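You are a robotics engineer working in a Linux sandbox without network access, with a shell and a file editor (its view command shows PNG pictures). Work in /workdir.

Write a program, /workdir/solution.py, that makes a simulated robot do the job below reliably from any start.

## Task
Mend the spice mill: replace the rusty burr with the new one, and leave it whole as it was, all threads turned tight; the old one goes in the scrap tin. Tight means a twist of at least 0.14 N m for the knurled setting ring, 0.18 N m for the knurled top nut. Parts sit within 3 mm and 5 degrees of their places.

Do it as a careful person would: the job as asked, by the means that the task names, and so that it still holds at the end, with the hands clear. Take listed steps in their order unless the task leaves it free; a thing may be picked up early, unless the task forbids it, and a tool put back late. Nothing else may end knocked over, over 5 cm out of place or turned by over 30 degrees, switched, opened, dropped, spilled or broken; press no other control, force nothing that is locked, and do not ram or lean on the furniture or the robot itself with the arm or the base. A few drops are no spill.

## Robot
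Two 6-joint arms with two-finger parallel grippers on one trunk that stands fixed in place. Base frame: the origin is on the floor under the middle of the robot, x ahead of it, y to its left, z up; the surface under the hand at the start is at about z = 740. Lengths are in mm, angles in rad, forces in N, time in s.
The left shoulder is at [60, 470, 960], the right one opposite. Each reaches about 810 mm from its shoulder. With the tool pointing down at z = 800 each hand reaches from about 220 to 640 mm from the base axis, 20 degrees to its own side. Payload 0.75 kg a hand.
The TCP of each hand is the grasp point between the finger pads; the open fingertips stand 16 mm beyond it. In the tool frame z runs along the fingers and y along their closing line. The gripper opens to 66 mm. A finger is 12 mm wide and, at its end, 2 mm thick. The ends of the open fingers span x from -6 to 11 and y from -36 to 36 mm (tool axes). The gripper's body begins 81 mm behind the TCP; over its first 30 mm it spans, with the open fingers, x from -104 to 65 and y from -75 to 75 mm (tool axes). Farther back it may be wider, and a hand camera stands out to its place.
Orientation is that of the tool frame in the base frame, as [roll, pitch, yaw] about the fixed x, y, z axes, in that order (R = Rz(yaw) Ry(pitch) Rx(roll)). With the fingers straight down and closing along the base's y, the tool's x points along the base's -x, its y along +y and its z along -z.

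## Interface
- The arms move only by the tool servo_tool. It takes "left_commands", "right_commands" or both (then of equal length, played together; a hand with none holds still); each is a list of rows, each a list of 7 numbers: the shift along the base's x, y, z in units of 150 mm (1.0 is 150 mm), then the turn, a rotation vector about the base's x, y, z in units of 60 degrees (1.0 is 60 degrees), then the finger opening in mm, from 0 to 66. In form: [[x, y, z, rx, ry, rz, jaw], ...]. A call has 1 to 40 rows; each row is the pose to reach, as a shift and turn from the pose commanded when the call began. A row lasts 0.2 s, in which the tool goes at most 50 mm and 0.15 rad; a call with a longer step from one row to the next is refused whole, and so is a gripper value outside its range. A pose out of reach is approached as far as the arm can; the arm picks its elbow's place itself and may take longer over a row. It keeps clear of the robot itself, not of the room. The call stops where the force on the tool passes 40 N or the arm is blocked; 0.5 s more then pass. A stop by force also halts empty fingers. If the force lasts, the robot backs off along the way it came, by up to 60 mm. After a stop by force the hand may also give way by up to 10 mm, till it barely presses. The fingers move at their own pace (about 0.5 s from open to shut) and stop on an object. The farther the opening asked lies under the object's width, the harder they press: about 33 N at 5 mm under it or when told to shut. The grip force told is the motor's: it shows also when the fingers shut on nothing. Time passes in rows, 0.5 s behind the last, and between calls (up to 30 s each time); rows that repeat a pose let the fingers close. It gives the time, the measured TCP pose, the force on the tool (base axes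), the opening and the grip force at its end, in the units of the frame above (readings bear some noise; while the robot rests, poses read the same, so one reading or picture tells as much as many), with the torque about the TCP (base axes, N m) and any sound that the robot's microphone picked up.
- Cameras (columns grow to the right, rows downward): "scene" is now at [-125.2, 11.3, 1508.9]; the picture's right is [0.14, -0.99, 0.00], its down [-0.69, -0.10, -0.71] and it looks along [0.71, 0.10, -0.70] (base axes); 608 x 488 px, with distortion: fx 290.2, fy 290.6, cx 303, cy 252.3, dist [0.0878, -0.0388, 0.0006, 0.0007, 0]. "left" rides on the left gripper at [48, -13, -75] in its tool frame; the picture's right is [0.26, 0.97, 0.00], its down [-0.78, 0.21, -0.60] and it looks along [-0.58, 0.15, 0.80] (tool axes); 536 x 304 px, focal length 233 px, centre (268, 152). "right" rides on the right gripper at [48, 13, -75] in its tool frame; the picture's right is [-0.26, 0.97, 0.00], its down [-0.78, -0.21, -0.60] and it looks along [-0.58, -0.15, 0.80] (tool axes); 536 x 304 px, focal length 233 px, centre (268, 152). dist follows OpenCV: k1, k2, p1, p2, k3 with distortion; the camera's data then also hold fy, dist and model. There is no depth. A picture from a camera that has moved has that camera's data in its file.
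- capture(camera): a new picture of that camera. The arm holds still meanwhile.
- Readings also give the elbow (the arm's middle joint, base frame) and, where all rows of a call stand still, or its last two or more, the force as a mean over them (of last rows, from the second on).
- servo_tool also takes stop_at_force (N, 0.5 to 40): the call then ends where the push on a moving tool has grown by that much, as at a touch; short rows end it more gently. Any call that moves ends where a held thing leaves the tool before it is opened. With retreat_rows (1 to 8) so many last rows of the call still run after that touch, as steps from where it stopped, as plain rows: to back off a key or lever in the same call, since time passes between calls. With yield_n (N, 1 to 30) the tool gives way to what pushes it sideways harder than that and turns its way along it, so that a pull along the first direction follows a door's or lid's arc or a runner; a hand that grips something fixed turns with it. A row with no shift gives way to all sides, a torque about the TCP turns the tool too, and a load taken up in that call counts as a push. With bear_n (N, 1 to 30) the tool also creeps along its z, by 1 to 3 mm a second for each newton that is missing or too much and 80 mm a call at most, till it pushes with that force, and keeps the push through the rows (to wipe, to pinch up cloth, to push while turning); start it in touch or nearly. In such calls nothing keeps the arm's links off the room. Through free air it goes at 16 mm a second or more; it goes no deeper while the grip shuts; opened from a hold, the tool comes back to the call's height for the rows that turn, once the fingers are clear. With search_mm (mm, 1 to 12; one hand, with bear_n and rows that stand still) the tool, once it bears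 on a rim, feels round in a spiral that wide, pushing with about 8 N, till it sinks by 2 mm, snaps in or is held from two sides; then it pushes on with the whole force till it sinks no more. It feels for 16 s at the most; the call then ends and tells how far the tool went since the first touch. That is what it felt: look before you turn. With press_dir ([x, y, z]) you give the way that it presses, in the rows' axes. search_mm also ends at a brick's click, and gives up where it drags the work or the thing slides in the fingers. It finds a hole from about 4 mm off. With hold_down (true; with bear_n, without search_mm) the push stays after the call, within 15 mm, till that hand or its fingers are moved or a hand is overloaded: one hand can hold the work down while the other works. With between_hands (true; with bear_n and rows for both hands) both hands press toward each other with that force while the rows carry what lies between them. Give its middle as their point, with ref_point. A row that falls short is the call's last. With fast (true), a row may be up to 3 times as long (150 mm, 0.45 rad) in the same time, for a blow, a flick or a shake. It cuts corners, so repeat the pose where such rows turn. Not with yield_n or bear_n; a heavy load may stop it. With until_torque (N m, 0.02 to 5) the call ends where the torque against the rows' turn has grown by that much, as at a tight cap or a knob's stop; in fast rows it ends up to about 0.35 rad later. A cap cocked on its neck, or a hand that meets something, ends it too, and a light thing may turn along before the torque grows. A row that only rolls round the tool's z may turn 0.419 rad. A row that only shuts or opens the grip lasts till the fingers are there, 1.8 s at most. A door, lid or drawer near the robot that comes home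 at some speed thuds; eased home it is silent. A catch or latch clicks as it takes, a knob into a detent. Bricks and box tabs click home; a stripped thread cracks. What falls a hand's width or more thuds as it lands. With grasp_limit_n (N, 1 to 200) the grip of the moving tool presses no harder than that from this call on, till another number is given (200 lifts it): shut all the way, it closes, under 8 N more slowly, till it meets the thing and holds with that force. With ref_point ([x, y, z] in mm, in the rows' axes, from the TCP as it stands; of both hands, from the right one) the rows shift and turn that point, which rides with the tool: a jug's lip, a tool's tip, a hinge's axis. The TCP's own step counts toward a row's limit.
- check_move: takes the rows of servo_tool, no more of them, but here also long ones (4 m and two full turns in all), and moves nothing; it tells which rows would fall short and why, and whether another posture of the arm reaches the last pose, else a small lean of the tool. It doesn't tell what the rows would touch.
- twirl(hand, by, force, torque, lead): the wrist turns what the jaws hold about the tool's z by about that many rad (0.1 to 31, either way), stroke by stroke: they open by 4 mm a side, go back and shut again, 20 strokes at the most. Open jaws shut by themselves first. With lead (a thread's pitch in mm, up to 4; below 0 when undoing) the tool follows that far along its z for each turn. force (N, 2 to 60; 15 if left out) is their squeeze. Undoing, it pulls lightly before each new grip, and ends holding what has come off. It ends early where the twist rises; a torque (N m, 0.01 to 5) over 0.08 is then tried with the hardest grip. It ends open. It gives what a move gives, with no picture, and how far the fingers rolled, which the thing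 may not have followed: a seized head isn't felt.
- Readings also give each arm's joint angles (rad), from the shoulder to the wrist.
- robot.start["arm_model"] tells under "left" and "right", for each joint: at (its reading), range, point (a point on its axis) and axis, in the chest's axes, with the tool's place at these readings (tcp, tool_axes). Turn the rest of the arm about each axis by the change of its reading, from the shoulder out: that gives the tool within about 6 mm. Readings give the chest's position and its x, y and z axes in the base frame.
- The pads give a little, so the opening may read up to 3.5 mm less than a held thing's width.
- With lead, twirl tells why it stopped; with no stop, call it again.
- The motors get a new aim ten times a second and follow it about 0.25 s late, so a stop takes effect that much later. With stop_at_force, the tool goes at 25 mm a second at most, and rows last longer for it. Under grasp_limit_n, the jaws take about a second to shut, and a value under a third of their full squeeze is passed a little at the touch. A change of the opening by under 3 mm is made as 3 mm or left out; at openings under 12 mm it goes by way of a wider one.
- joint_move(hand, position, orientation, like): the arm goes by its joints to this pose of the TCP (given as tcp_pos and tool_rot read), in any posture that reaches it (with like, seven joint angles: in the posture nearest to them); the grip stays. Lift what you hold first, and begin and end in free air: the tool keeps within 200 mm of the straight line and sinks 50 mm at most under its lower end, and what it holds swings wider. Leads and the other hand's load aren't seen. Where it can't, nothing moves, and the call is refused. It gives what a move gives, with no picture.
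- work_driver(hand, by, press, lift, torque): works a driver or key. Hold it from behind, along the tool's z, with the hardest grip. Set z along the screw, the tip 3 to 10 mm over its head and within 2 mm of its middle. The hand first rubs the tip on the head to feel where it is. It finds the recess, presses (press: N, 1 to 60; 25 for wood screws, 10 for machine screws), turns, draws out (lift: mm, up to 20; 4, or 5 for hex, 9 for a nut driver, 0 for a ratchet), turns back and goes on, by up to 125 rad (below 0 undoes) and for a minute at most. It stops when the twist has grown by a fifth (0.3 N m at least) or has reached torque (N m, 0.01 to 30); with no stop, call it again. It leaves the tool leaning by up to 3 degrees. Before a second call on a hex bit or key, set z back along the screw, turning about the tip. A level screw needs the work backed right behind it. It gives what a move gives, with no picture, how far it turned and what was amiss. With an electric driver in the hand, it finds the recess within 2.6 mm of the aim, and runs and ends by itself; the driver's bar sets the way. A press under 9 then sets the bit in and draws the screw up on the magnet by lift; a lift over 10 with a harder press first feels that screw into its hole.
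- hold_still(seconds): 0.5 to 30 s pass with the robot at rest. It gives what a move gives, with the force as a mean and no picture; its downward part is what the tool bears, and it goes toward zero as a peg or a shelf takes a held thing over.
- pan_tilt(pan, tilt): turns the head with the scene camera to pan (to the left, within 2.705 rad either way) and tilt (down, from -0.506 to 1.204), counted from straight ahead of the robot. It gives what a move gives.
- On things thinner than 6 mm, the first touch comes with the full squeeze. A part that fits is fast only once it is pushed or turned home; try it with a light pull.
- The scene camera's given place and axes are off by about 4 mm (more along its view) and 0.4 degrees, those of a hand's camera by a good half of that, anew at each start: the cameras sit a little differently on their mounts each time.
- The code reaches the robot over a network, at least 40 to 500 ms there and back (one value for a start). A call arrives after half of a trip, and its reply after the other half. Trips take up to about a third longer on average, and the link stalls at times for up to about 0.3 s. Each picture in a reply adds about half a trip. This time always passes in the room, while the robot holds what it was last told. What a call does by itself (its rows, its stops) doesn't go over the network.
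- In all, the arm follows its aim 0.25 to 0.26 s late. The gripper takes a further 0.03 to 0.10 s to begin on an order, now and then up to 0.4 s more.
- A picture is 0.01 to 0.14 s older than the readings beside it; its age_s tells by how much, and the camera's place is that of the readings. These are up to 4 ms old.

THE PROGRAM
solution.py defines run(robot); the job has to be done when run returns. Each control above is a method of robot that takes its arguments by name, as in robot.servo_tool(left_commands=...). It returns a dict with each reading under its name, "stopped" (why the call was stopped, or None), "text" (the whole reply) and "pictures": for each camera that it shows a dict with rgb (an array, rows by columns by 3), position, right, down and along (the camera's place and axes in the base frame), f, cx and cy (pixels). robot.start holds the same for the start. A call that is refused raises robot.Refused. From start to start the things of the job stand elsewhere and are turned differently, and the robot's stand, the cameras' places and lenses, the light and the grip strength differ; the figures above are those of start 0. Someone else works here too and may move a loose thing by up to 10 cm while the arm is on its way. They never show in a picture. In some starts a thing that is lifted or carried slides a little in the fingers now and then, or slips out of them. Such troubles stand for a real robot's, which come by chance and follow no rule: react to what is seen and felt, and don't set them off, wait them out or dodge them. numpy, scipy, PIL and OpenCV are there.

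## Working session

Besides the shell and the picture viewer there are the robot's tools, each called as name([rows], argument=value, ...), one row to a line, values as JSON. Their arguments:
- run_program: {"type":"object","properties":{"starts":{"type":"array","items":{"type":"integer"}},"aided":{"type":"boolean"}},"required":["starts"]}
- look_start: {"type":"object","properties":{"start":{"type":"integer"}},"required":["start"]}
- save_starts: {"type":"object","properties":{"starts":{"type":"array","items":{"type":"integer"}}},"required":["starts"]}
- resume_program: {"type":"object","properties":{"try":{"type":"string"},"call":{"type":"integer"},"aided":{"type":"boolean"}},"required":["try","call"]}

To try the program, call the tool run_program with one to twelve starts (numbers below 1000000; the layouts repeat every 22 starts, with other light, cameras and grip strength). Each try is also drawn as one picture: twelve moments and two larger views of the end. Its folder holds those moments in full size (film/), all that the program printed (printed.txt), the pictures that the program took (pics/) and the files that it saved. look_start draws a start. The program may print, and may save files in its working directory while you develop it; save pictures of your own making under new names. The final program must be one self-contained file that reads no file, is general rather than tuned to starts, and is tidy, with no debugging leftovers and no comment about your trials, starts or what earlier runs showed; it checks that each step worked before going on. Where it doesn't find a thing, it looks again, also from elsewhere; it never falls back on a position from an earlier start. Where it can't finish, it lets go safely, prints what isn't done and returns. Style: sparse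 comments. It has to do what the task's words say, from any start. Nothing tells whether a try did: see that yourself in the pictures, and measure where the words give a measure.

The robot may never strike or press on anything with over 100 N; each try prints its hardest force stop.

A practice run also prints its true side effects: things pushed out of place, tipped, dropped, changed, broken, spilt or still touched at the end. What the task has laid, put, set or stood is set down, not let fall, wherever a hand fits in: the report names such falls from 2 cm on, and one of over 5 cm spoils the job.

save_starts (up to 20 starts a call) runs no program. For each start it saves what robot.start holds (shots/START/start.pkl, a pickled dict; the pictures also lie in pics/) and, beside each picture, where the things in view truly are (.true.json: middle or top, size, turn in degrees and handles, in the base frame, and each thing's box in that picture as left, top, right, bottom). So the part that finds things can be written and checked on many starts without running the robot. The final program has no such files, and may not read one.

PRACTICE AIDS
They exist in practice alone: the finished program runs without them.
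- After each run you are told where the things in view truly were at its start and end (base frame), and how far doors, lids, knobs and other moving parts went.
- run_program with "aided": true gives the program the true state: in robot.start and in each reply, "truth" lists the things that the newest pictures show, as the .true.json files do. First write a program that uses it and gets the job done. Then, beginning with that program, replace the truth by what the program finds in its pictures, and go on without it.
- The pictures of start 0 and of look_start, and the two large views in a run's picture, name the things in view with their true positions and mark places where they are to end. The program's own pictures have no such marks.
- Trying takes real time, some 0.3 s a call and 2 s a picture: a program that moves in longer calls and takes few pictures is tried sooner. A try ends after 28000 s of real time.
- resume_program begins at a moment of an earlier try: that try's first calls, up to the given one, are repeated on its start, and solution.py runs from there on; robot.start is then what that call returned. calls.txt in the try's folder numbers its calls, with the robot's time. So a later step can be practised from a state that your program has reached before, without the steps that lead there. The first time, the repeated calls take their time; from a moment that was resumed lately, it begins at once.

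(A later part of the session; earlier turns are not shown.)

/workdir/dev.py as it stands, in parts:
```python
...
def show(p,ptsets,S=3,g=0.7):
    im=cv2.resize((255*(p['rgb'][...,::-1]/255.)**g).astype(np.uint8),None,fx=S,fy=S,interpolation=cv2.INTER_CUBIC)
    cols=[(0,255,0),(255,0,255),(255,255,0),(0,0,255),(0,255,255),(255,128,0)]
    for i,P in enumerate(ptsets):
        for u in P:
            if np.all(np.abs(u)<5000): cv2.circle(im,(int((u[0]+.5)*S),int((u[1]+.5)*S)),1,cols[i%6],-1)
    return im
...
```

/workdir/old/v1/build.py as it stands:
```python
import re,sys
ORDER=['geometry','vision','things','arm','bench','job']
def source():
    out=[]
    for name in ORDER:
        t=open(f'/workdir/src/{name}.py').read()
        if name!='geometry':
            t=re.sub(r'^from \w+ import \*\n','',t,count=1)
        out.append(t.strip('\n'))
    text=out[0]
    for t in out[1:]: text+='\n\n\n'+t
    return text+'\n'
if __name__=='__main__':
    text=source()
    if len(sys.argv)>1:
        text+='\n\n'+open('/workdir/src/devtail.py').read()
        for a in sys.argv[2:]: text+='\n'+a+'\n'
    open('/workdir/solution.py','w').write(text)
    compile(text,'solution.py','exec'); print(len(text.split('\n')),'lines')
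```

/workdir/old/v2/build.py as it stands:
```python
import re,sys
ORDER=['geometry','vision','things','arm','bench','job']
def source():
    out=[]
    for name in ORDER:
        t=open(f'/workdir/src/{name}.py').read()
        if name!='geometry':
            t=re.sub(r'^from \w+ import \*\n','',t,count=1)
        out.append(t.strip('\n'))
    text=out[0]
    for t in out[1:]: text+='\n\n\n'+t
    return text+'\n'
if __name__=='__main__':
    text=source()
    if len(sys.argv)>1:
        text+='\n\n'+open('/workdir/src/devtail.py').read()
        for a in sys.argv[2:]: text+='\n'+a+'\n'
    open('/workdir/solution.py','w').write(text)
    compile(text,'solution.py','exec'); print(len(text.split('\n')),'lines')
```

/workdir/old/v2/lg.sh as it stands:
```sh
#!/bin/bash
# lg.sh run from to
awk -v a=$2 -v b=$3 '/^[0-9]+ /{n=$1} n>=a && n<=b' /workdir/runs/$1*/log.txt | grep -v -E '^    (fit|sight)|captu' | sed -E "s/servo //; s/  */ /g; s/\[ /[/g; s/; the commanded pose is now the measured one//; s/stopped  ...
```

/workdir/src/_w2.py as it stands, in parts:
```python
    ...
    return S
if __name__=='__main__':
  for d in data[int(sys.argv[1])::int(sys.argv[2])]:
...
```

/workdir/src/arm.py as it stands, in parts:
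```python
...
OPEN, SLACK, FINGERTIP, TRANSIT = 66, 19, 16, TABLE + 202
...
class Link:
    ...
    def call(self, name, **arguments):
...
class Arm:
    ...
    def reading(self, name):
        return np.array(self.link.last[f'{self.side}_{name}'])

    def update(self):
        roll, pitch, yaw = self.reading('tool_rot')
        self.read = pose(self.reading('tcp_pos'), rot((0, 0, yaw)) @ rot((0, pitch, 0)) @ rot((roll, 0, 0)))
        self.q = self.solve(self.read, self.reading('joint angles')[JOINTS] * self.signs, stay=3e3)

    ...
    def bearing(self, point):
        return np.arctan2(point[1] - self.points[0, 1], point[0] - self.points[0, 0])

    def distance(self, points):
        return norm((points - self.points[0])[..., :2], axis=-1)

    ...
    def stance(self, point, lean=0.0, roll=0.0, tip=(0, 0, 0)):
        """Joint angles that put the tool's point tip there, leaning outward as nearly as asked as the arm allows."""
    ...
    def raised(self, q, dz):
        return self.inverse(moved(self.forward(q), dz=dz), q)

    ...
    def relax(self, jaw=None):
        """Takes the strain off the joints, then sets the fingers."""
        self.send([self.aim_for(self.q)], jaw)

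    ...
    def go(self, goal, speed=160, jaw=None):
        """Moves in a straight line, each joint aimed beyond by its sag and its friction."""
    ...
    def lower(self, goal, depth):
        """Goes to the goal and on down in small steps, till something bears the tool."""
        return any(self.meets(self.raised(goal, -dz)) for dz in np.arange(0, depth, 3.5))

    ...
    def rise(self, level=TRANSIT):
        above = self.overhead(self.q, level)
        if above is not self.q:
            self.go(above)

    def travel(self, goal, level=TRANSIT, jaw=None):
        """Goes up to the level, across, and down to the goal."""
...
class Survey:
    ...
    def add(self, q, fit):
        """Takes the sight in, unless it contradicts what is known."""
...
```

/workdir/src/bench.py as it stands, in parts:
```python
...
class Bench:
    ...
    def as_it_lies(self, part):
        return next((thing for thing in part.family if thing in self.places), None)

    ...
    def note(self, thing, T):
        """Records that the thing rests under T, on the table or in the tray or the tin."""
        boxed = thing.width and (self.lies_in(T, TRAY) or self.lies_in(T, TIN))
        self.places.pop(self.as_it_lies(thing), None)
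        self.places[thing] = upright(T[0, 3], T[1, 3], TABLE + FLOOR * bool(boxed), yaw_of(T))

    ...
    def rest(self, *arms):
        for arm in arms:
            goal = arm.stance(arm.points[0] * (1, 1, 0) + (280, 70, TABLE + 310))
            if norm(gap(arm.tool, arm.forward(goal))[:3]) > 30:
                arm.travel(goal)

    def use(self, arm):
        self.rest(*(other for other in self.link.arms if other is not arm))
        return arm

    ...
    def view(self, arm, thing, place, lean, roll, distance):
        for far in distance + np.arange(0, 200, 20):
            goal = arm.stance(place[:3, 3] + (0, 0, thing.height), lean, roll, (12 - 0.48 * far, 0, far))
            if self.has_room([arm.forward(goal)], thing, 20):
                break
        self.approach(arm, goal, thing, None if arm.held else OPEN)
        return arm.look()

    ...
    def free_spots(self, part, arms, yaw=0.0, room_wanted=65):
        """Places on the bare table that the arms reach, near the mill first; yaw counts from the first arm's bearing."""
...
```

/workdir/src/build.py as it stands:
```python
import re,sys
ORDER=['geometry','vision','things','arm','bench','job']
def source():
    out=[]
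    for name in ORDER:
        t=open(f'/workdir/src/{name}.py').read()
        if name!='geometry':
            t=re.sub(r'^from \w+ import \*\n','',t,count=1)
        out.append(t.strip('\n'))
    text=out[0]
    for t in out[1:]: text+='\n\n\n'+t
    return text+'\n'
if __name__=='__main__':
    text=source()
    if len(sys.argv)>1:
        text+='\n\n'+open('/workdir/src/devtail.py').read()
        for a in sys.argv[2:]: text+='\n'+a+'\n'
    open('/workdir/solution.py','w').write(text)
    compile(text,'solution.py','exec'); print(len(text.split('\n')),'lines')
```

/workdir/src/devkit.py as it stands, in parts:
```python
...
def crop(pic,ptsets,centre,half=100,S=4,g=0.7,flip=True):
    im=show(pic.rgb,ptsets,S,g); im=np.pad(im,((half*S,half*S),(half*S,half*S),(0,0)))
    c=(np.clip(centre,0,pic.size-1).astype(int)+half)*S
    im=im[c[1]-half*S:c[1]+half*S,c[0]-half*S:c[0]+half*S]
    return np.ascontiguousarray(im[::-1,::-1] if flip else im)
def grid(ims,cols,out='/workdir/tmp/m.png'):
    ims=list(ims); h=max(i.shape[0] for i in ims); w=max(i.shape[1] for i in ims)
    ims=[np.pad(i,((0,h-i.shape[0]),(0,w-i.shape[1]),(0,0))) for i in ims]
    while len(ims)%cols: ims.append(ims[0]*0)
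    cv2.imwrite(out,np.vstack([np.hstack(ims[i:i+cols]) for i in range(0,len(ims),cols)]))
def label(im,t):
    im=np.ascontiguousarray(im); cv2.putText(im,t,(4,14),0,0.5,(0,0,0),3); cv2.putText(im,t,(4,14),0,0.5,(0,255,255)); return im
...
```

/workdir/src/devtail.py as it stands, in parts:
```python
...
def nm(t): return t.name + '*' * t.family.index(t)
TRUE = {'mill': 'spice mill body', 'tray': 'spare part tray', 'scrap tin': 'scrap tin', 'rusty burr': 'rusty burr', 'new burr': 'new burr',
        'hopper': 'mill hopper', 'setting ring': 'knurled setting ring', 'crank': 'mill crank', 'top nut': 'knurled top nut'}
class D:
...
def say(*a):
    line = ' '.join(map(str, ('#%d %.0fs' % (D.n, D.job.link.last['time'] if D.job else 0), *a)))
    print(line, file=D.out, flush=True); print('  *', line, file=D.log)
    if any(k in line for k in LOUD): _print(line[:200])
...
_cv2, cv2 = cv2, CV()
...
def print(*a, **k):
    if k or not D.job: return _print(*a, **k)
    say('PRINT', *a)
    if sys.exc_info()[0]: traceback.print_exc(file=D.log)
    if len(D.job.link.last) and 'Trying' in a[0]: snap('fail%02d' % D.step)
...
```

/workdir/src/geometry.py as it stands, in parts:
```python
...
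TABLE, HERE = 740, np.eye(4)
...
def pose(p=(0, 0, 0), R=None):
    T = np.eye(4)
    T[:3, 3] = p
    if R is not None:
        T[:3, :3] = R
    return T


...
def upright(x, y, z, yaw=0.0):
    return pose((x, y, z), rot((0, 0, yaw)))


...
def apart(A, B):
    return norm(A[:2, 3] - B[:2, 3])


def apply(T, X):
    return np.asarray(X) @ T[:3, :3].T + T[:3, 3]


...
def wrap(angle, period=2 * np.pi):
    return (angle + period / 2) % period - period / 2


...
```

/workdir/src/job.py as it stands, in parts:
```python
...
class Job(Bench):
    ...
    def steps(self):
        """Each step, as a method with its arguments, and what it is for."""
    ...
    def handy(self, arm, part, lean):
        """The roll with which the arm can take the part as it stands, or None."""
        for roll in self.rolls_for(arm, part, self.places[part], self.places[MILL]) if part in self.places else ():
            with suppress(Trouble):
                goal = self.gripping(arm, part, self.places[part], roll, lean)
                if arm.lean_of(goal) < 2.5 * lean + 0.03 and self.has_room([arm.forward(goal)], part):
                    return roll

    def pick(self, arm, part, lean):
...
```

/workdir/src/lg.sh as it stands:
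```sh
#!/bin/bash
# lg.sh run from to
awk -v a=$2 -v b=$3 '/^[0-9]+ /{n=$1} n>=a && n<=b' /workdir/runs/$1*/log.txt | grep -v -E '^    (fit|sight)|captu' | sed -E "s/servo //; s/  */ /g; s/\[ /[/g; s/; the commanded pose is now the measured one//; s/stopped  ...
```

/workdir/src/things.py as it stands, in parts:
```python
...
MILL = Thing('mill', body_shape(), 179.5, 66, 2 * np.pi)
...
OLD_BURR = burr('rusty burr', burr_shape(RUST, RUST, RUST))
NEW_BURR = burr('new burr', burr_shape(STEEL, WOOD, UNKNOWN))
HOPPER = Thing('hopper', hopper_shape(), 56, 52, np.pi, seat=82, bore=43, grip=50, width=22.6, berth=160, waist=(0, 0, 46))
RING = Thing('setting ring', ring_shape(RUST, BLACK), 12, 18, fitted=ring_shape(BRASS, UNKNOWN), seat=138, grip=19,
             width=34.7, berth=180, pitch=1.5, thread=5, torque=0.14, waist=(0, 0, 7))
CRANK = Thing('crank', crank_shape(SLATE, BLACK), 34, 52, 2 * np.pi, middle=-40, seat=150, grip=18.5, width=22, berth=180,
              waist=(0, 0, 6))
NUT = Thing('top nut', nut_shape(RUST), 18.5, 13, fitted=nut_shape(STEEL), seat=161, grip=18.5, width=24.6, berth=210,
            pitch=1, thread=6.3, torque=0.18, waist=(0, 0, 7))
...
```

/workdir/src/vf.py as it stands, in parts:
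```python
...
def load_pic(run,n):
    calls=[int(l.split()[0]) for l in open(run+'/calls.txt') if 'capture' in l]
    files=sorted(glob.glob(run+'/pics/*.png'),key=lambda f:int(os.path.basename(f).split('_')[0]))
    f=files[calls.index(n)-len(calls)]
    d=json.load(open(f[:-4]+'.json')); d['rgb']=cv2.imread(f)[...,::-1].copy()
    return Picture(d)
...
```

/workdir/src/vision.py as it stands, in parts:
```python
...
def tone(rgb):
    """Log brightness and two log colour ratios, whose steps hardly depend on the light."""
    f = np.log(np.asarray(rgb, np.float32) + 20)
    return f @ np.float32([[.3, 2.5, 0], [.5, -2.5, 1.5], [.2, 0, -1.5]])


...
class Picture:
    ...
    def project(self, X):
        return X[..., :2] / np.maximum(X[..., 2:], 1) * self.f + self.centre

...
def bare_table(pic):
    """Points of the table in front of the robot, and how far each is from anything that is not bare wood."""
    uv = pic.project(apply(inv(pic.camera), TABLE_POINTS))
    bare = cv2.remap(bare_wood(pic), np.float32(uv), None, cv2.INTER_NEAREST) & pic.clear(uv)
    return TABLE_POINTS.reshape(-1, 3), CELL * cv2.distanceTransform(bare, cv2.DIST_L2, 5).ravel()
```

```bash
cd /workdir/src; cat > lab1.py <<'EOF'
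def lab(job):
    rng = np.random.default_rng(int(job.places[MILL][0, 3] * 10))
    arm, data = job.left, []
    job.use(arm)
    def truth(part):
        job.link.call('capture', camera='scene')
        n, t = D.truth.get(TRUE[part.name], (0, None))
        return t if n == D.n and t['centre'][2] > 735 else None
    def cycle(part, t):
        c = np.array(t['centre'], float)
        if t['tilt'] < 5:
            job.note(part, upright(*c, np.radians(t['yaw'])) @ pose((-part.middle, 0, 0)))
            if part is HOPPER or (job.handy(arm, part, part.lean) is not None and part is CRANK):
                job.pick(arm, part, part.lean)
        if not arm.held:
            if part is HOPPER: return None
            roll = wrap(np.radians(t['yaw']) - arm.bearing(c), np.pi) if part is CRANK else rng.uniform(-1.5, 1.5)
            goal = arm.stance((c[0], c[1], TABLE + 10), 0, roll, (4, 0, 16))
            arm.travel(arm.raised(goal, 30), jaw=OPEN); arm.go(goal, 60); arm.lower(arm.raised(goal, -6), 14); arm.relax(jaw=0)
            if arm.reading('opening') < 2: say('PRINT lab missed', part.name)
        arm.held = None
        job.places.pop(job.as_it_lies(part), None)
        arm.rise()
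        spot = next(job.free_spots(replace(part, middle=0, berth=220, family=[]), [arm], room_wanted=130))
        arm.travel(arm.stance(spot[:3, 3] + (0, 0, rng.uniform(110, 220)), rng.uniform(0, 0.75), rng.uniform(-2.5, 2.5)))
        arm.relax(jaw=OPEN); job.link.call('hold_still', seconds=3)
        job.rest(arm)
        t = truth(part)
        say('FOUND lab', part.name, 'from', spot[:2, 3], t and (t['centre'], t['yaw'], t['tilt']))
        if not t: return None
        place = upright(*(np.array(t['centre'][:2]) + rng.normal(0, 6, 2)), TABLE)
        job.note(replace(part, middle=0) if 0 else part, place)
        if place[0, 3] < 255 or arm.distance(place[:3, 3]) > 700 or apart(place, job.places[MILL]) < 110: return None
        pics = [job.view(arm, part, place, *v) for v in ((0.2, 0, 220), (0.1, -1.1, 80), (0.1, 1.1, 80))]
        for p in pics: p.tones = None
        t = D.truth[TRUE[part.name]][1]
        data.append(dict(n=D.n, part=part.name, truth=t, place=place, pics=[p.__dict__ for p in pics], places={nm(k): v for k, v in job.places.items()}, all={k: v[1] for k, v in D.truth.items()}))
        pickle.dump(data, open('lab.pkl', 'wb'))
        return t
    parts = [NUT, CRANK, RING, NEW_BURR, OLD_BURR, HOPPER]
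    for round_ in range(7):
        for part in list(parts):
            try:
                job.rest(arm); t = truth(part)
                if not t or not cycle(part, t): parts.remove(part)
            except Exception as e:
                say('PRINT lab', part.name, repr(e)); traceback.print_exc(file=D.log)
                arm.held = None
                with suppress(Exception): arm.relax(jaw=OPEN); arm.rise()
    raise SystemExit
_att = Job.attempt
def att(self, step, name, after_failure):
    i = list(self.steps()).index(step)
    if i == 8: self.done.add(step); return True
    if i == 10: lab(self)
    return _att(self, step, name, after_failure)
Job.attempt = att
EOF
cd /workdir; python src/build.py dev "$(cat src/lab1.py)" "LOUD=('PRINT','ERROR')"
```

```text
1862 lines
```

run_program(starts=[30,36,44,45,46], aided=true)

```text
start 30: the program ran to its end; ended at 1350 s after 824 calls; force stops 0; side effects: sm crank on the floor; sm burr old was dropped, not set down; sm nut was dropped, not set down; sm ring was dropped, not set down; sm burr was dropped, not set down; picture: runs/042_start30/film.png
truly, at the start (base frame, mm): spice mill body middle [523.0, 166.0, 826.0], turned -109.0 degrees; new burr middle [409.0, -59.0, 761.0], turned -99.0 degrees; mill hopper middle [523.0, 166.0, 850.0], turned -109.0 degrees; mill crank middle [537.0, 203.0, 907.0], turned -109.0 degrees; knurled setting ring middle [523.0, 166.0, 884.0], turned -109.0 degrees; knurled top nut middle [523.0, 166.0, 910.0], turned -109.0 degrees; rusty burr middle [523.0, 166.0, 827.0], turned -109.0 degrees; scrap tin top [606.0, -135.0, 744.0], turned -103.0 degrees; spare part tray middle [409.0, -59.0, 746.0], turned -99.0 degrees
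truly, at the end (base frame, mm): spice mill body middle [523.0, 166.0, 826.0], turned -109.0 degrees; new burr middle [447.0, 120.0, 755.0], turned 85.0 degrees; mill hopper middle [498.0, 367.0, 785.0], turned -57.0 degrees; knurled setting ring middle [306.0, 126.0, 746.0], turned 64.0 degrees; knurled top nut middle [226.0, 267.0, 749.0], turned 90.0 degrees; rusty burr middle [473.0, 238.0, 761.0], turned -118.0 degrees; scrap tin top [606.0, -135.0, 744.0], turned -103.0 degrees; spare part tray middle [410.0, -59.0, 746.0], turned -99.0 degrees; scrap tin middle [606.0, -135.0, 755.0], turned -103.0 degrees
#638 1040s PRINT lab top nut Trouble('the left arm was stopped (stopped in row 6 (left hand): the held thing left the tool; the commanded pose is now the measured one)')
#678 1104s PRINT lab rusty burr Trouble('the left arm was stopped (stopped in row 5 (left hand): the held thing left the tool; the commanded pose is now the measured one)')
#691 1124s PRINT lab missed top nut

start 36: the program ran to its end; ended at 557 s after 329 calls; force stops 0; side effects: none; picture: runs/042_start36/film.png
truly, at the start (base frame, mm): spice mill body middle [455.0, 67.0, 826.0], turned -147.0 degrees; new burr middle [397.0, -139.0, 761.0], turned -56.0 degrees; mill hopper middle [455.0, 67.0, 850.0], turned -147.0 degrees; mill crank middle [489.0, 88.0, 907.0], turned -147.0 degrees; knurled setting ring middle [455.0, 67.0, 884.0], turned -147.0 degrees; knurled top nut middle [455.0, 67.0, 910.0], turned -147.0 degrees; rusty burr middle [455.0, 67.0, 827.0], turned -147.0 degrees; scrap tin top [617.0, -221.0, 744.0], turned -89.0 degrees; spare part tray middle [397.0, -139.0, 746.0], turned -56.0 degrees
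truly, at the end (base frame, mm): spice mill body middle [454.0, 67.0, 826.0], turned -147.0 degrees; new burr middle [398.0, -139.0, 761.0], turned -56.0 degrees; mill hopper middle [322.0, 240.0, 768.0], turned -144.0 degrees; mill crank middle [315.0, -5.0, 756.0], turned -164.0 degrees; knurled setting ring middle [516.0, 238.0, 746.0], turned 24.0 degrees; knurled top nut middle [412.0, 272.0, 749.0], turned -168.0 degrees; rusty burr middle [454.0, 67.0, 827.0], turned -153.0 degrees; scrap tin top [617.0, -221.0, 744.0], turned -89.0 degrees; small yellow t-shirt middle [562.0, 441.0, 774.0], its own corners (two of the hem, then the upper outer ends) [[562.0, 372.0, 742.0], [562.0, 429.0, 741.0], [656.0, 470.0, 741.0], [480.0, 382.0, 745.0]], the middle of its top edge [567.0, 532.0, 741.0], 21% lying open; spare part tray middle [398.0, -139.0, 746.0], turned -56.0 degrees
#303 532s PRINT Trying to take off the rusty burr: there is no room for the rusty burr.
#304 532s PRINT Trying to take off the rusty burr: there is no room for the rusty burr.
#305 532s PRINT Trying to take off the rusty burr: there is no room for the rusty burr.
#306 532s PRINT Trying to take off the rusty burr: there is no room for the rusty burr.
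#307 532s PRINT Trying to take off the rusty burr: there is no room for the rusty burr.
#308 532s PRINT Trying to take off the rusty burr: there is no room for the rusty burr.
#309 532s PRINT Trying to take off the rusty burr: there is no room for the rusty burr.
#310 532s PRINT Trying to take off the rusty burr: there is no room for the rusty burr.
#329 557s PRINT Not done: take off the rusty burr; put the rusty burr in the scrap tin; fetch the new burr; fit the new burr; fit the hopper; set the hopper straight; fit the setting ring; fit the cra

start 44: the program ran to its end; ended at 2123 s after 1156 calls; force stops 0; side effects: sm nut on the floor; fair tee was pushed out of place; sm burr old was dropped, not set down; sm hopper was dropped, not set down; sm nut was dropped, not set down; sm ring was dropped, not set down; picture: runs/042_start44/film.png
truly, at the start (base frame, mm): spice mill body middle [511.0, 243.0, 826.0], turned -152.0 degrees; new burr middle [437.0, -10.0, 761.0], turned -116.0 degrees; mill hopper middle [512.0, 243.0, 850.0], turned -152.0 degrees; mill crank middle [547.0, 261.0, 907.0], turned -152.0 degrees; knurled setting ring middle [512.0, 243.0, 884.0], turned -152.0 degrees; knurled top nut middle [512.0, 243.0, 910.0], turned -152.0 degrees; rusty burr middle [512.0, 243.0, 827.0], turned -152.0 degrees; scrap tin top [614.0, -81.0, 744.0], turned -111.0 degrees; spare part tray middle [437.0, -10.0, 746.0], turned -116.0 degrees
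truly, at the end (base frame, mm): 
#162 323s PRINT Trying to take off the top nut: the top nut left the fingers.
#507 922s PRINT lab hopper Trouble('there is no room for the hopper')
#830 1518s PRINT lab missed new burr

start 45: the program ran to its end; ended at 620 s after 412 calls; force stops 0; side effects: none; picture: runs/042_start45/film.png
truly, at the start (base frame, mm): spice mill body middle [456.0, 97.0, 826.0], turned -78.0 degrees; new burr middle [387.0, -68.0, 761.0], turned -97.0 degrees; mill hopper middle [457.0, 97.0, 850.0], turned -78.0 degrees; mill crank middle [449.0, 136.0, 907.0], turned -78.0 degrees; knurled setting ring middle [457.0, 97.0, 884.0], turned -78.0 degrees; knurled top nut middle [457.0, 97.0, 910.0], turned -78.0 degrees; rusty burr middle [457.0, 97.0, 827.0], turned -78.0 degrees; scrap tin top [601.0, -96.0, 744.0], turned -104.0 degrees; spare part tray middle [387.0, -68.0, 746.0], turned -97.0 degrees; small yellow t-shirt middle [562.0, 541.0, 774.0], its own corners (two of the hem, then the upper outer ends) [[562.0, 472.0, 742.0], [562.0, 529.0, 741.0], [656.0, 570.0, 741.0], [480.0, 482.0, 745.0]], the middle of its top edge [567.0, 632.0, 741.0], 21% lying open
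truly, at the end (base frame, mm): spice mill body middle [456.0, 97.0, 826.0], turned -78.0 degrees; new burr middle [387.0, -67.0, 761.0], turned -105.0 degrees; mill hopper middle [548.0, 236.0, 768.0], turned -61.0 degrees; mill crank middle [355.0, 296.0, 756.0], turned -66.0 degrees; knurled setting ring middle [300.0, 180.0, 746.0], turned 63.0 degrees; knurled top nut middle [491.0, 306.0, 749.0], turned -112.0 degrees; rusty burr middle [302.0, 72.0, 757.0], turned -92.0 degrees; scrap tin top [601.0, -96.0, 744.0], turned -104.0 degrees; small yellow t-shirt middle [562.0, 541.0, 774.0], its own corners (two of the hem, then the upper outer ends) [[562.0, 472.0, 742.0], [562.0, 529.0, 741.0], [656.0, 570.0, 741.0], [480.0, 482.0, 745.0]], the middle of its top edge [567.0, 632.0, 741.0], 21% lying open
#332 544s PRINT Trying to fetch the new burr: there is no room for the new burr.
#334 545s PRINT Trying to fetch the new burr: there is no room for the new burr.
#336 546s PRINT Trying to fetch the new burr: there is no room for the new burr.
#338 547s PRINT Trying to fetch the new burr: there is no room for the new burr.
#340 548s PRINT Trying to fetch the new burr: there is no room for the new burr.
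#342 549s PRINT Trying to fetch the new burr: there is no room for the new burr.
#344 550s PRINT Trying to fetch the new burr: there is no room for the new burr.
#346 551s PRINT Trying to fetch the new burr: there is no room for the new burr.
#412 620s PRINT Not done: fetch the new burr; fit the new burr; fit the hopper; set the hopper straight; fit the setting ring; fit the crank; fit the top nut; set the crank straight.

start 46: the program ran to its end; ended at 1923 s after 1230 calls; force stops 0; side effects: sm crank on the floor; fair tee was pushed out of place; sm burr old was dropped, not set down; sm ring was dropped, not set down; sm crank was dropped, not set down; sm nut was dropped, not set down; picture: runs/042_start46/film.png
truly, at the start (base frame, mm): spice mill body middle [547.0, 230.0, 826.0], turned -64.0 degrees; new burr middle [397.0, -30.0, 761.0], turned -93.0 degrees; mill hopper middle [548.0, 230.0, 850.0], turned -64.0 degrees; mill crank middle [530.0, 266.0, 907.0], turned -64.0 degrees; knurled setting ring middle [548.0, 230.0, 884.0], turned -64.0 degrees; knurled top nut middle [548.0, 230.0, 910.0], turned -64.0 degrees; rusty burr middle [548.0, 230.0, 827.0], turned -64.0 degrees; scrap tin top [605.0, -85.0, 744.0], turned -90.0 degrees; spare part tray middle [397.0, -30.0, 746.0], turned -93.0 degrees
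truly, at the end (base frame, mm): 
truly, parts that move: napkin drawer slides from 0 (shut) to 296 (open) mm: 0 at the start, 0 to 0 on the way, 0 at the end
#1166 1833s PRINT lab top nut Trouble('the left arm was stopped (stopped in row 8 (left hand): the held thing left the tool; the commanded pose is now the measured one)')
#1206 1888s PRINT lab setting ring Trouble('the left arm was stopped (stopped in row 6 (left hand): the held thing left the tool; the commanded pose is now the measured one)')
```

```bash
cd /workdir/src; grep -E "spot|step|scene" ../runs/042_start36/out.txt | cut -c1-150 | head -30; grep -E "spot" ../runs/041_start36/out.txt | cut -c1-150; ./lg.sh 041_start52 345 358; grep -h "FOUND lab" ../runs/042_start*/out.txt | sed -E 's/.*FOUND lab //' | sort | cut -c1-110
```

```text
#0 0s == step 0 find the mill and the tin wall 0
#6 10s scene mill [468.7 67.7 740.0] yaw -148.8 tilt 0.0 TRUE#6 [455.0, 67.0] foot 740.0 yaw -147.0 tilt 0
#8 19s scene scrap tin [635.2 -220.4 740.0] yaw -88.7 tilt 0.0 TRUE#8 [617.0, -221.0] foot 740.0 yaw -89.0 tilt 0
#8 19s == step 1 find the new burr wall 32
#10 24s scene tray [412.8 -141.1 740.0] yaw -56.3 tilt 0.0 TRUE#10 [397.0, -139.0] foot 740.0 yaw -56.0 tilt 0
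#41 72s == step 2 measure the mill wall 92
#80 147s == step 3 take off the top nut wall 187
#159 295s spot top nut [420.0 275.0 740.0] yaw 177.9 tilt 0.0
#168 308s == step 4 take off the crank wall 449
#191 346s spot crank [291.6 -16.3 740.0] yaw -163.6 tilt 0.0
#201 360s == step 5 take off the setting ring wall 513
#247 444s spot setting ring [525.0 240.0 740.0] yaw -178.5 tilt 0.0
#255 455s == step 6 take off the hopper wall 654
#275 490s spot hopper [330.0 240.0 740.0] yaw -142.5 tilt 0.0
#283 502s == step 7 take off the rusty burr wall 713
#303 532s == step 7 take off the rusty burr wall 746
#304 532s == step 7 take off the rusty burr wall 747
#305 532s == step 7 take off the rusty burr wall 749
#306 532s == step 7 take off the rusty burr wall 750
#307 532s == step 7 take off the rusty burr wall 751
#308 532s == step 7 take off the rusty burr wall 752
#309 532s == step 7 take off the rusty burr wall 753
#154 288s spot top nut [450.0 280.0 740.0] yaw -176.9 tilt 0.0
#183 335s spot crank [298.4 210.5 740.0] yaw -142.2 tilt 0.0
#238 436s spot setting ring [305.0 -10.0 740.0] yaw 144.7 tilt 0.0
#267 484s spot hopper [540.0 215.0 740.0] yaw -129.8 tilt 0.0
#294 524s spot rusty burr [315.0 95.0 740.0] yaw -157.3 tilt 0.0
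#324 571s spot rusty burr [630.5 -226.7 744.0] yaw -90.4 tilt 0.0
#351 607s spot new burr [315.0 95.0 740.0] yaw -156.7 tilt 0.0
 * #345 641s FOUND shift left rusty burr* take [342. 151. 762.] [0.11 -0.71 -0.7 ] put [291. 45. 758.] [0.56 0.32 -0.76]
346 643.8 l 5 p [342.1 540.9 1051.7] j6 -1.59 F [0. 0. 0.7] Tz -0.06 o 65.7
347 647.6 l 12 p [335. 190.3 960.4] j6 -1.60 F [0.6 0.5 0.5] Tz 0.0 o 42.8
348 651.6 l 16 p [339.2 187.6 802.2] j6 -2.51 F [-1.4 1. 1.5] Tz 0.01 o 42.8
 * #349 652s NOT sighted rusty burr like 0.39
350 654.5 l 8 p [345.4 148.4 763.6] j6 -2.63 F [-1. 1.2 0.9] Tz 0.01 o 42.8
351 655.9 l 3 p [343.2 149.3 762.1] j6 -2.60 F [-0.8 0.8 0.4] Tz -0.01 o 42.8
352 657.3 l 3 p [343.5 149.2 762.3] j6 -2.60 F [-0.8 0.5 0. ] Tz -0.03 o 42.8
353 658.7 l 3 p [343.4 149.7 761.8] j6 -2.57 F [-0.9 0.4 -0.4] Tz -0.07 o 42.8
354 660.0 l 2 p [344.8 149.6 762.3] j6 -2.57 F [-1.4 -0.2 -0.8] Tz -0.02 o 0.0
355 661.4 l 2 p [345.2 149.2 762.5] j6 -2.56 F [-0.4 -0.2 -0.7] Tz 0.01 o 37.9
356 663.2 l 5 p [338. 187.4 801.8] j6 -2.50 F [1.6 -0.8 -1.3] Tz 0.01 o 37.9
357 664.8 l 4 p [340. 186.3 824.4] j6 -2.36 F [-0.5 -1.1 -2. ] Tz 0.01 o 37.9
358 667.0 l 7 p [340.8 186.3 826.3] j6 0.00 F [0.2 -0.4 -1.6] Tz 0.03 o 37.9
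crank from [330. 260.] ([395.0, 193.0, 752.0], -179.0, 90)
crank from [330. 275.] ([293.0, 269.0, 752.0], -100.0, 90)
crank from [330. 280.] ([348.0, 311.0, 756.0], -133.0, 0)
crank from [345. 315.] ([335.0, 270.0, 756.0], 129.0, 0)
crank from [370. 390.] ([345.0, 316.0, 754.0], -19.0, 69)
crank from [375. 425.] ([356.0, 493.0, 752.0], 140.0, 90)
crank from [375. 425.] ([369.0, 404.0, 754.0], 100.0, 69)
crank from [380. 470.] ([387.0, 445.0, 752.0], 98.0, 90)
crank from [380. 475.] ([400.0, 461.0, 756.0], -163.0, 0)
crank from [380. 490.] ([499.0, 521.0, 753.0], -57.0, 102)
crank from [395. 535.] ([334.0, 541.0, 764.0], 75.0, 93)
crank from [420. 690.] None
crank from [500. 695.] None
crank from [505. 530.] ([535.0, 591.0, 759.0], -91.0, 3)
hopper from [330. 680.] ([320.0, 708.0, 785.0], 146.0, 71)
hopper from [330. 685.] ([383.0, 709.0, 768.0], 104.0, 0)
hopper from [355. 595.] ([354.0, 667.0, 785.0], 179.0, 71)
hopper from [365. 570.] ([409.0, 580.0, 768.0], -72.0, 0)
hopper from [415. 370.] ([446.0, 343.0, 768.0], 44.0, 0)
hopper from [420. 370.] ([498.0, 367.0, 785.0], -57.0, 71)
new burr from [300.  15.] ([298.0, -140.0, 755.0], -7.0, 111)
new burr from [300.  30.] ([358.0, -37.0, 755.0], 17.0, 111)
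new burr from [300.  40.] ([351.0, -7.0, 755.0], 43.0, 111)
new burr from [300.  50.] ([304.0, 93.0, 755.0], 124.0, 111)
new burr from [300.  70.] ([447.0, 120.0, 755.0], 85.0, 111)
new burr from [300. -20.] ([361.0, 23.0, 757.0], -14.0, 0)
new burr from [300. 155.] ([371.0, 142.0, 763.0], 85.0, 21)
new burr from [300. 250.] ([197.0, 293.0, 757.0], 80.0, 0)
new burr from [300. 255.] None
new burr from [330. 205.] ([352.0, 175.0, 757.0], -88.0, 0)
new burr from [340. 150.] ([366.0, 109.0, 755.0], -4.0, 111)
new burr from [340. 160.] ([340.0, 148.0, 757.0], 31.0, 0)
new burr from [345.  85.] ([349.0, 5.0, 757.0], -18.0, 0)
new burr from [380.  95.] ([432.0, 29.0, 755.0], -79.0, 111)
rusty burr from [300.  70.] ([323.0, 44.0, 757.0], -105.0, 0)
rusty burr from [300.  85.] ([300.0, 61.0, 757.0], -91.0, 0)
rusty burr from [300. 255.] ([317.0, 158.0, 755.0], -1.0, 111)
rusty burr from [305. 110.] ([361.0, 42.0, 755.0], -140.0, 111)
rusty burr from [305. 125.] ([323.0, 105.0, 757.0], -151.0, 0)
rusty burr from [345. 300.] ([473.0, 238.0, 761.0], -118.0, 14)
rusty burr from [375. 425.] ([310.0, 389.0, 757.0], 170.0, 0)
rusty burr from [375. 425.] ([402.0, 420.0, 757.0], -10.0, 0)
rusty burr from [380.  95.] ([523.0, 36.0, 755.0], -138.0, 111)
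rusty burr from [430. 455.] ([402.0, 384.0, 766.0], 107.0, 70)
rusty burr from [435. 455.] ([589.0, 352.0, 755.0], 171.0, 111)
rusty burr from [460. 435.] ([562.0, 404.0, 755.0], 90.0, 111)
rusty burr from [470. 445.] ([521.0, 426.0, 757.0], -148.0, 0)
rusty burr from [580. 385.] ([623.0, 357.0, 757.0], -86.0, 0)
rusty burr from [580. 450.] None
setting ring from [295. 150.] ([291.0, 150.0, 746.0], 140.0, 0)
setting ring from [295. 150.] ([294.0, 130.0, 746.0], -67.0, 0)
setting ring from [295. 150.] ([306.0, 126.0, 746.0], 64.0, 0)
setting ring from [295. 155.] ([307.0, 141.0, 746.0], -53.0, 0)
setting ring from [295. 165.] ([325.0, 113.0, 746.0], 119.0, 0)
setting ring from [295. 170.] ([310.0, 158.0, 746.0], -72.0, 0)
setting ring from [295. 170.] ([311.0, 146.0, 746.0], 4.0, 0)
setting ring from [295. 255.] ([313.0, 255.0, 746.0], -119.0, 0)
setting ring from [295. 255.] ([320.0, 231.0, 746.0], -46.0, 0)
setting ring from [300. 170.] ([310.0, 148.0, 746.0], 154.0, 0)
setting ring from [305. 195.] ([337.0, 164.0, 746.0], 52.0, 0)
setting ring from [305. 210.] ([320.0, 176.0, 746.0], -175.0, 0)
setting ring from [310. 225.] ([396.0, 136.0, 746.0], 156.0, 0)
setting ring from [315. 125.] ([320.0, 117.0, 746.0], 60.0, 0)
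setting ring from [350. 335.] ([359.0, 326.0, 746.0], -168.0, 0)
setting ring from [375. 105.] ([377.0, 108.0, 746.0], 100.0, 0)
setting ring from [380. 455.] ([371.0, 452.0, 746.0], 145.0, 0)
setting ring from [390. 450.] ([404.0, 447.0, 746.0], 114.0, 0)
setting ring from [410. 405.] ([397.0, 400.0, 746.0], 149.0, 0)
top nut from [290.  80.] ([289.0, 70.0, 753.0], 70.0, 133)
top nut from [290. 220.] ([226.0, 267.0, 749.0], 90.0, 0)
top nut from [315. 275.] ([302.0, 302.0, 753.0], -170.0, 90)
top nut from [325. 650.] ([350.0, 665.0, 753.0], 118.0, 90)
top nut from [325. 655.] None
top nut from [340. 310.] ([392.0, 267.0, 749.0], -99.0, 0)
top nut from [350. 315.] ([311.0, 282.0, 753.0], 127.0, 90)
top nut from [380.  95.] ([381.0, 82.0, 749.0], -82.0, 180)
top nut from [380. 505.] ([504.0, 514.0, 755.0], -117.0, 25)
top nut from [465. 440.] ([398.0, 435.0, 753.0], 145.0, 90)
```

```bash
cd /workdir/src; cat > _a1.py <<'EOF'
from vf import *
run='/workdir/runs/042_start36'
p=load_pic(run,303)
pts,room=bare_table(p)
im=show(p.rgb,S=2)
uv=p.project(apply(inv(p.camera),pts))
for u,r in zip(uv,room):
    if r>=48: cv2.circle(im,(int(u[0]*2),int(u[1]*2)),1,(0,255,0),-1)
    elif r==0: cv2.circle(im,(int(u[0]*2),int(u[1]*2)),0,(0,0,255),-1)
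cv2.imwrite('/workdir/tmp/m.png',im[200:900])
EOF
python _a1.py
```

```text
(no output)
```

View /workdir/tmp/m.png

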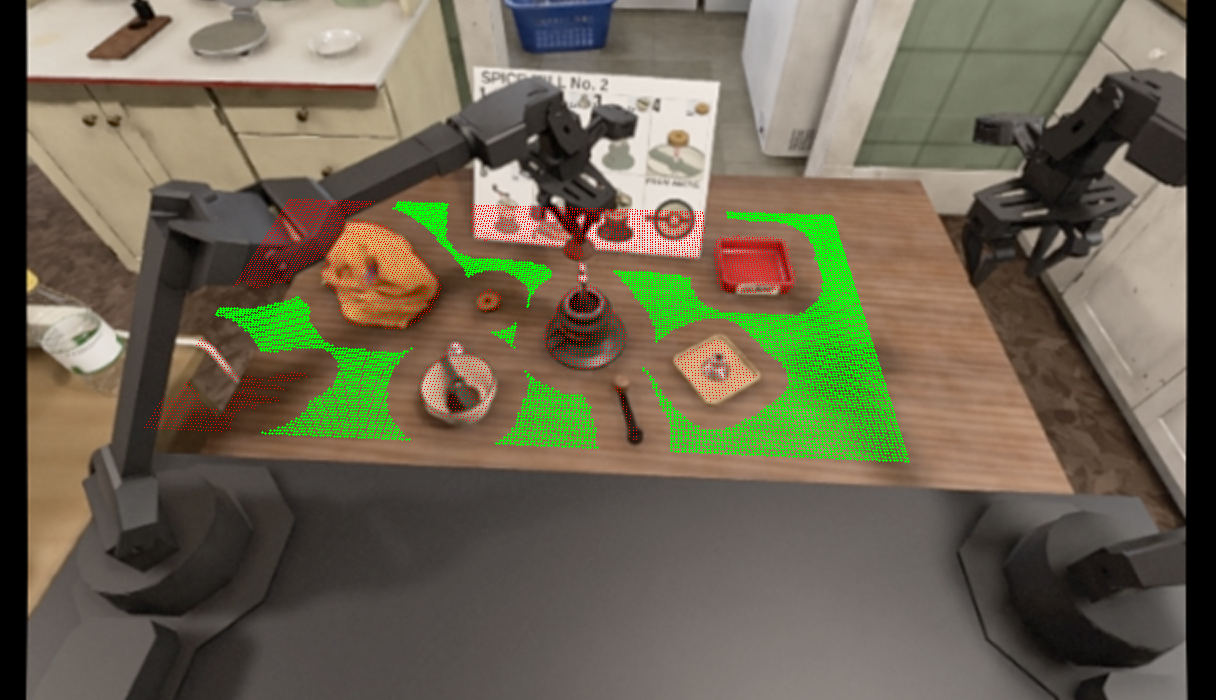

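```bash
cd /workdir/src; cat > _lab.py <<'EOF'
from devkit import *
import glob
def load(pattern='/workdir/runs/04[2-9]_start*/lab.pkl'):
    out=[]
    for f in sorted(glob.glob(pattern)):
        for d in pickle.load(open(f,'rb')):
            d['run']=f.split('/')[-2].replace('_start','_'); out.append(d)
    return out
def pics_of(d):
    pics=[]
    for dd in d['pics']:
        p=Picture.__new__(Picture); p.__dict__.update(dd); p.hidden=p.hidden.copy()
        p.tones=tone(cv2.GaussianBlur(p.rgb.astype(np.float32),(0,0),0.7)); pics.append(p)
    return pics
if __name__=='__main__':
    data=[d for d in load() if d['part'] in sys.argv[1].split(',') and d['truth']['tilt']>=int(sys.argv[2])]
    ims=[]
    for d in data:
        for p in pics_of(d)[1:]:
            c=p.project(apply(inv(p.camera),d['truth']['centre']))
            ims.append(label(crop(p,[],c,int(sys.argv[3]),int(sys.argv[4]),flip=False),'%s #%d tilt %d'%(d['run'],d['n'],d['truth']['tilt'])))
    print(len(data)); grid(ims,int(sys.argv[5]))
EOF
python _lab.py crank,hopper 5 110 1 8; cp ../tmp/m.png ../tmp/a.png; python _lab.py "top nut,new burr" 0 50 2 8;
```

```text
11
19
```

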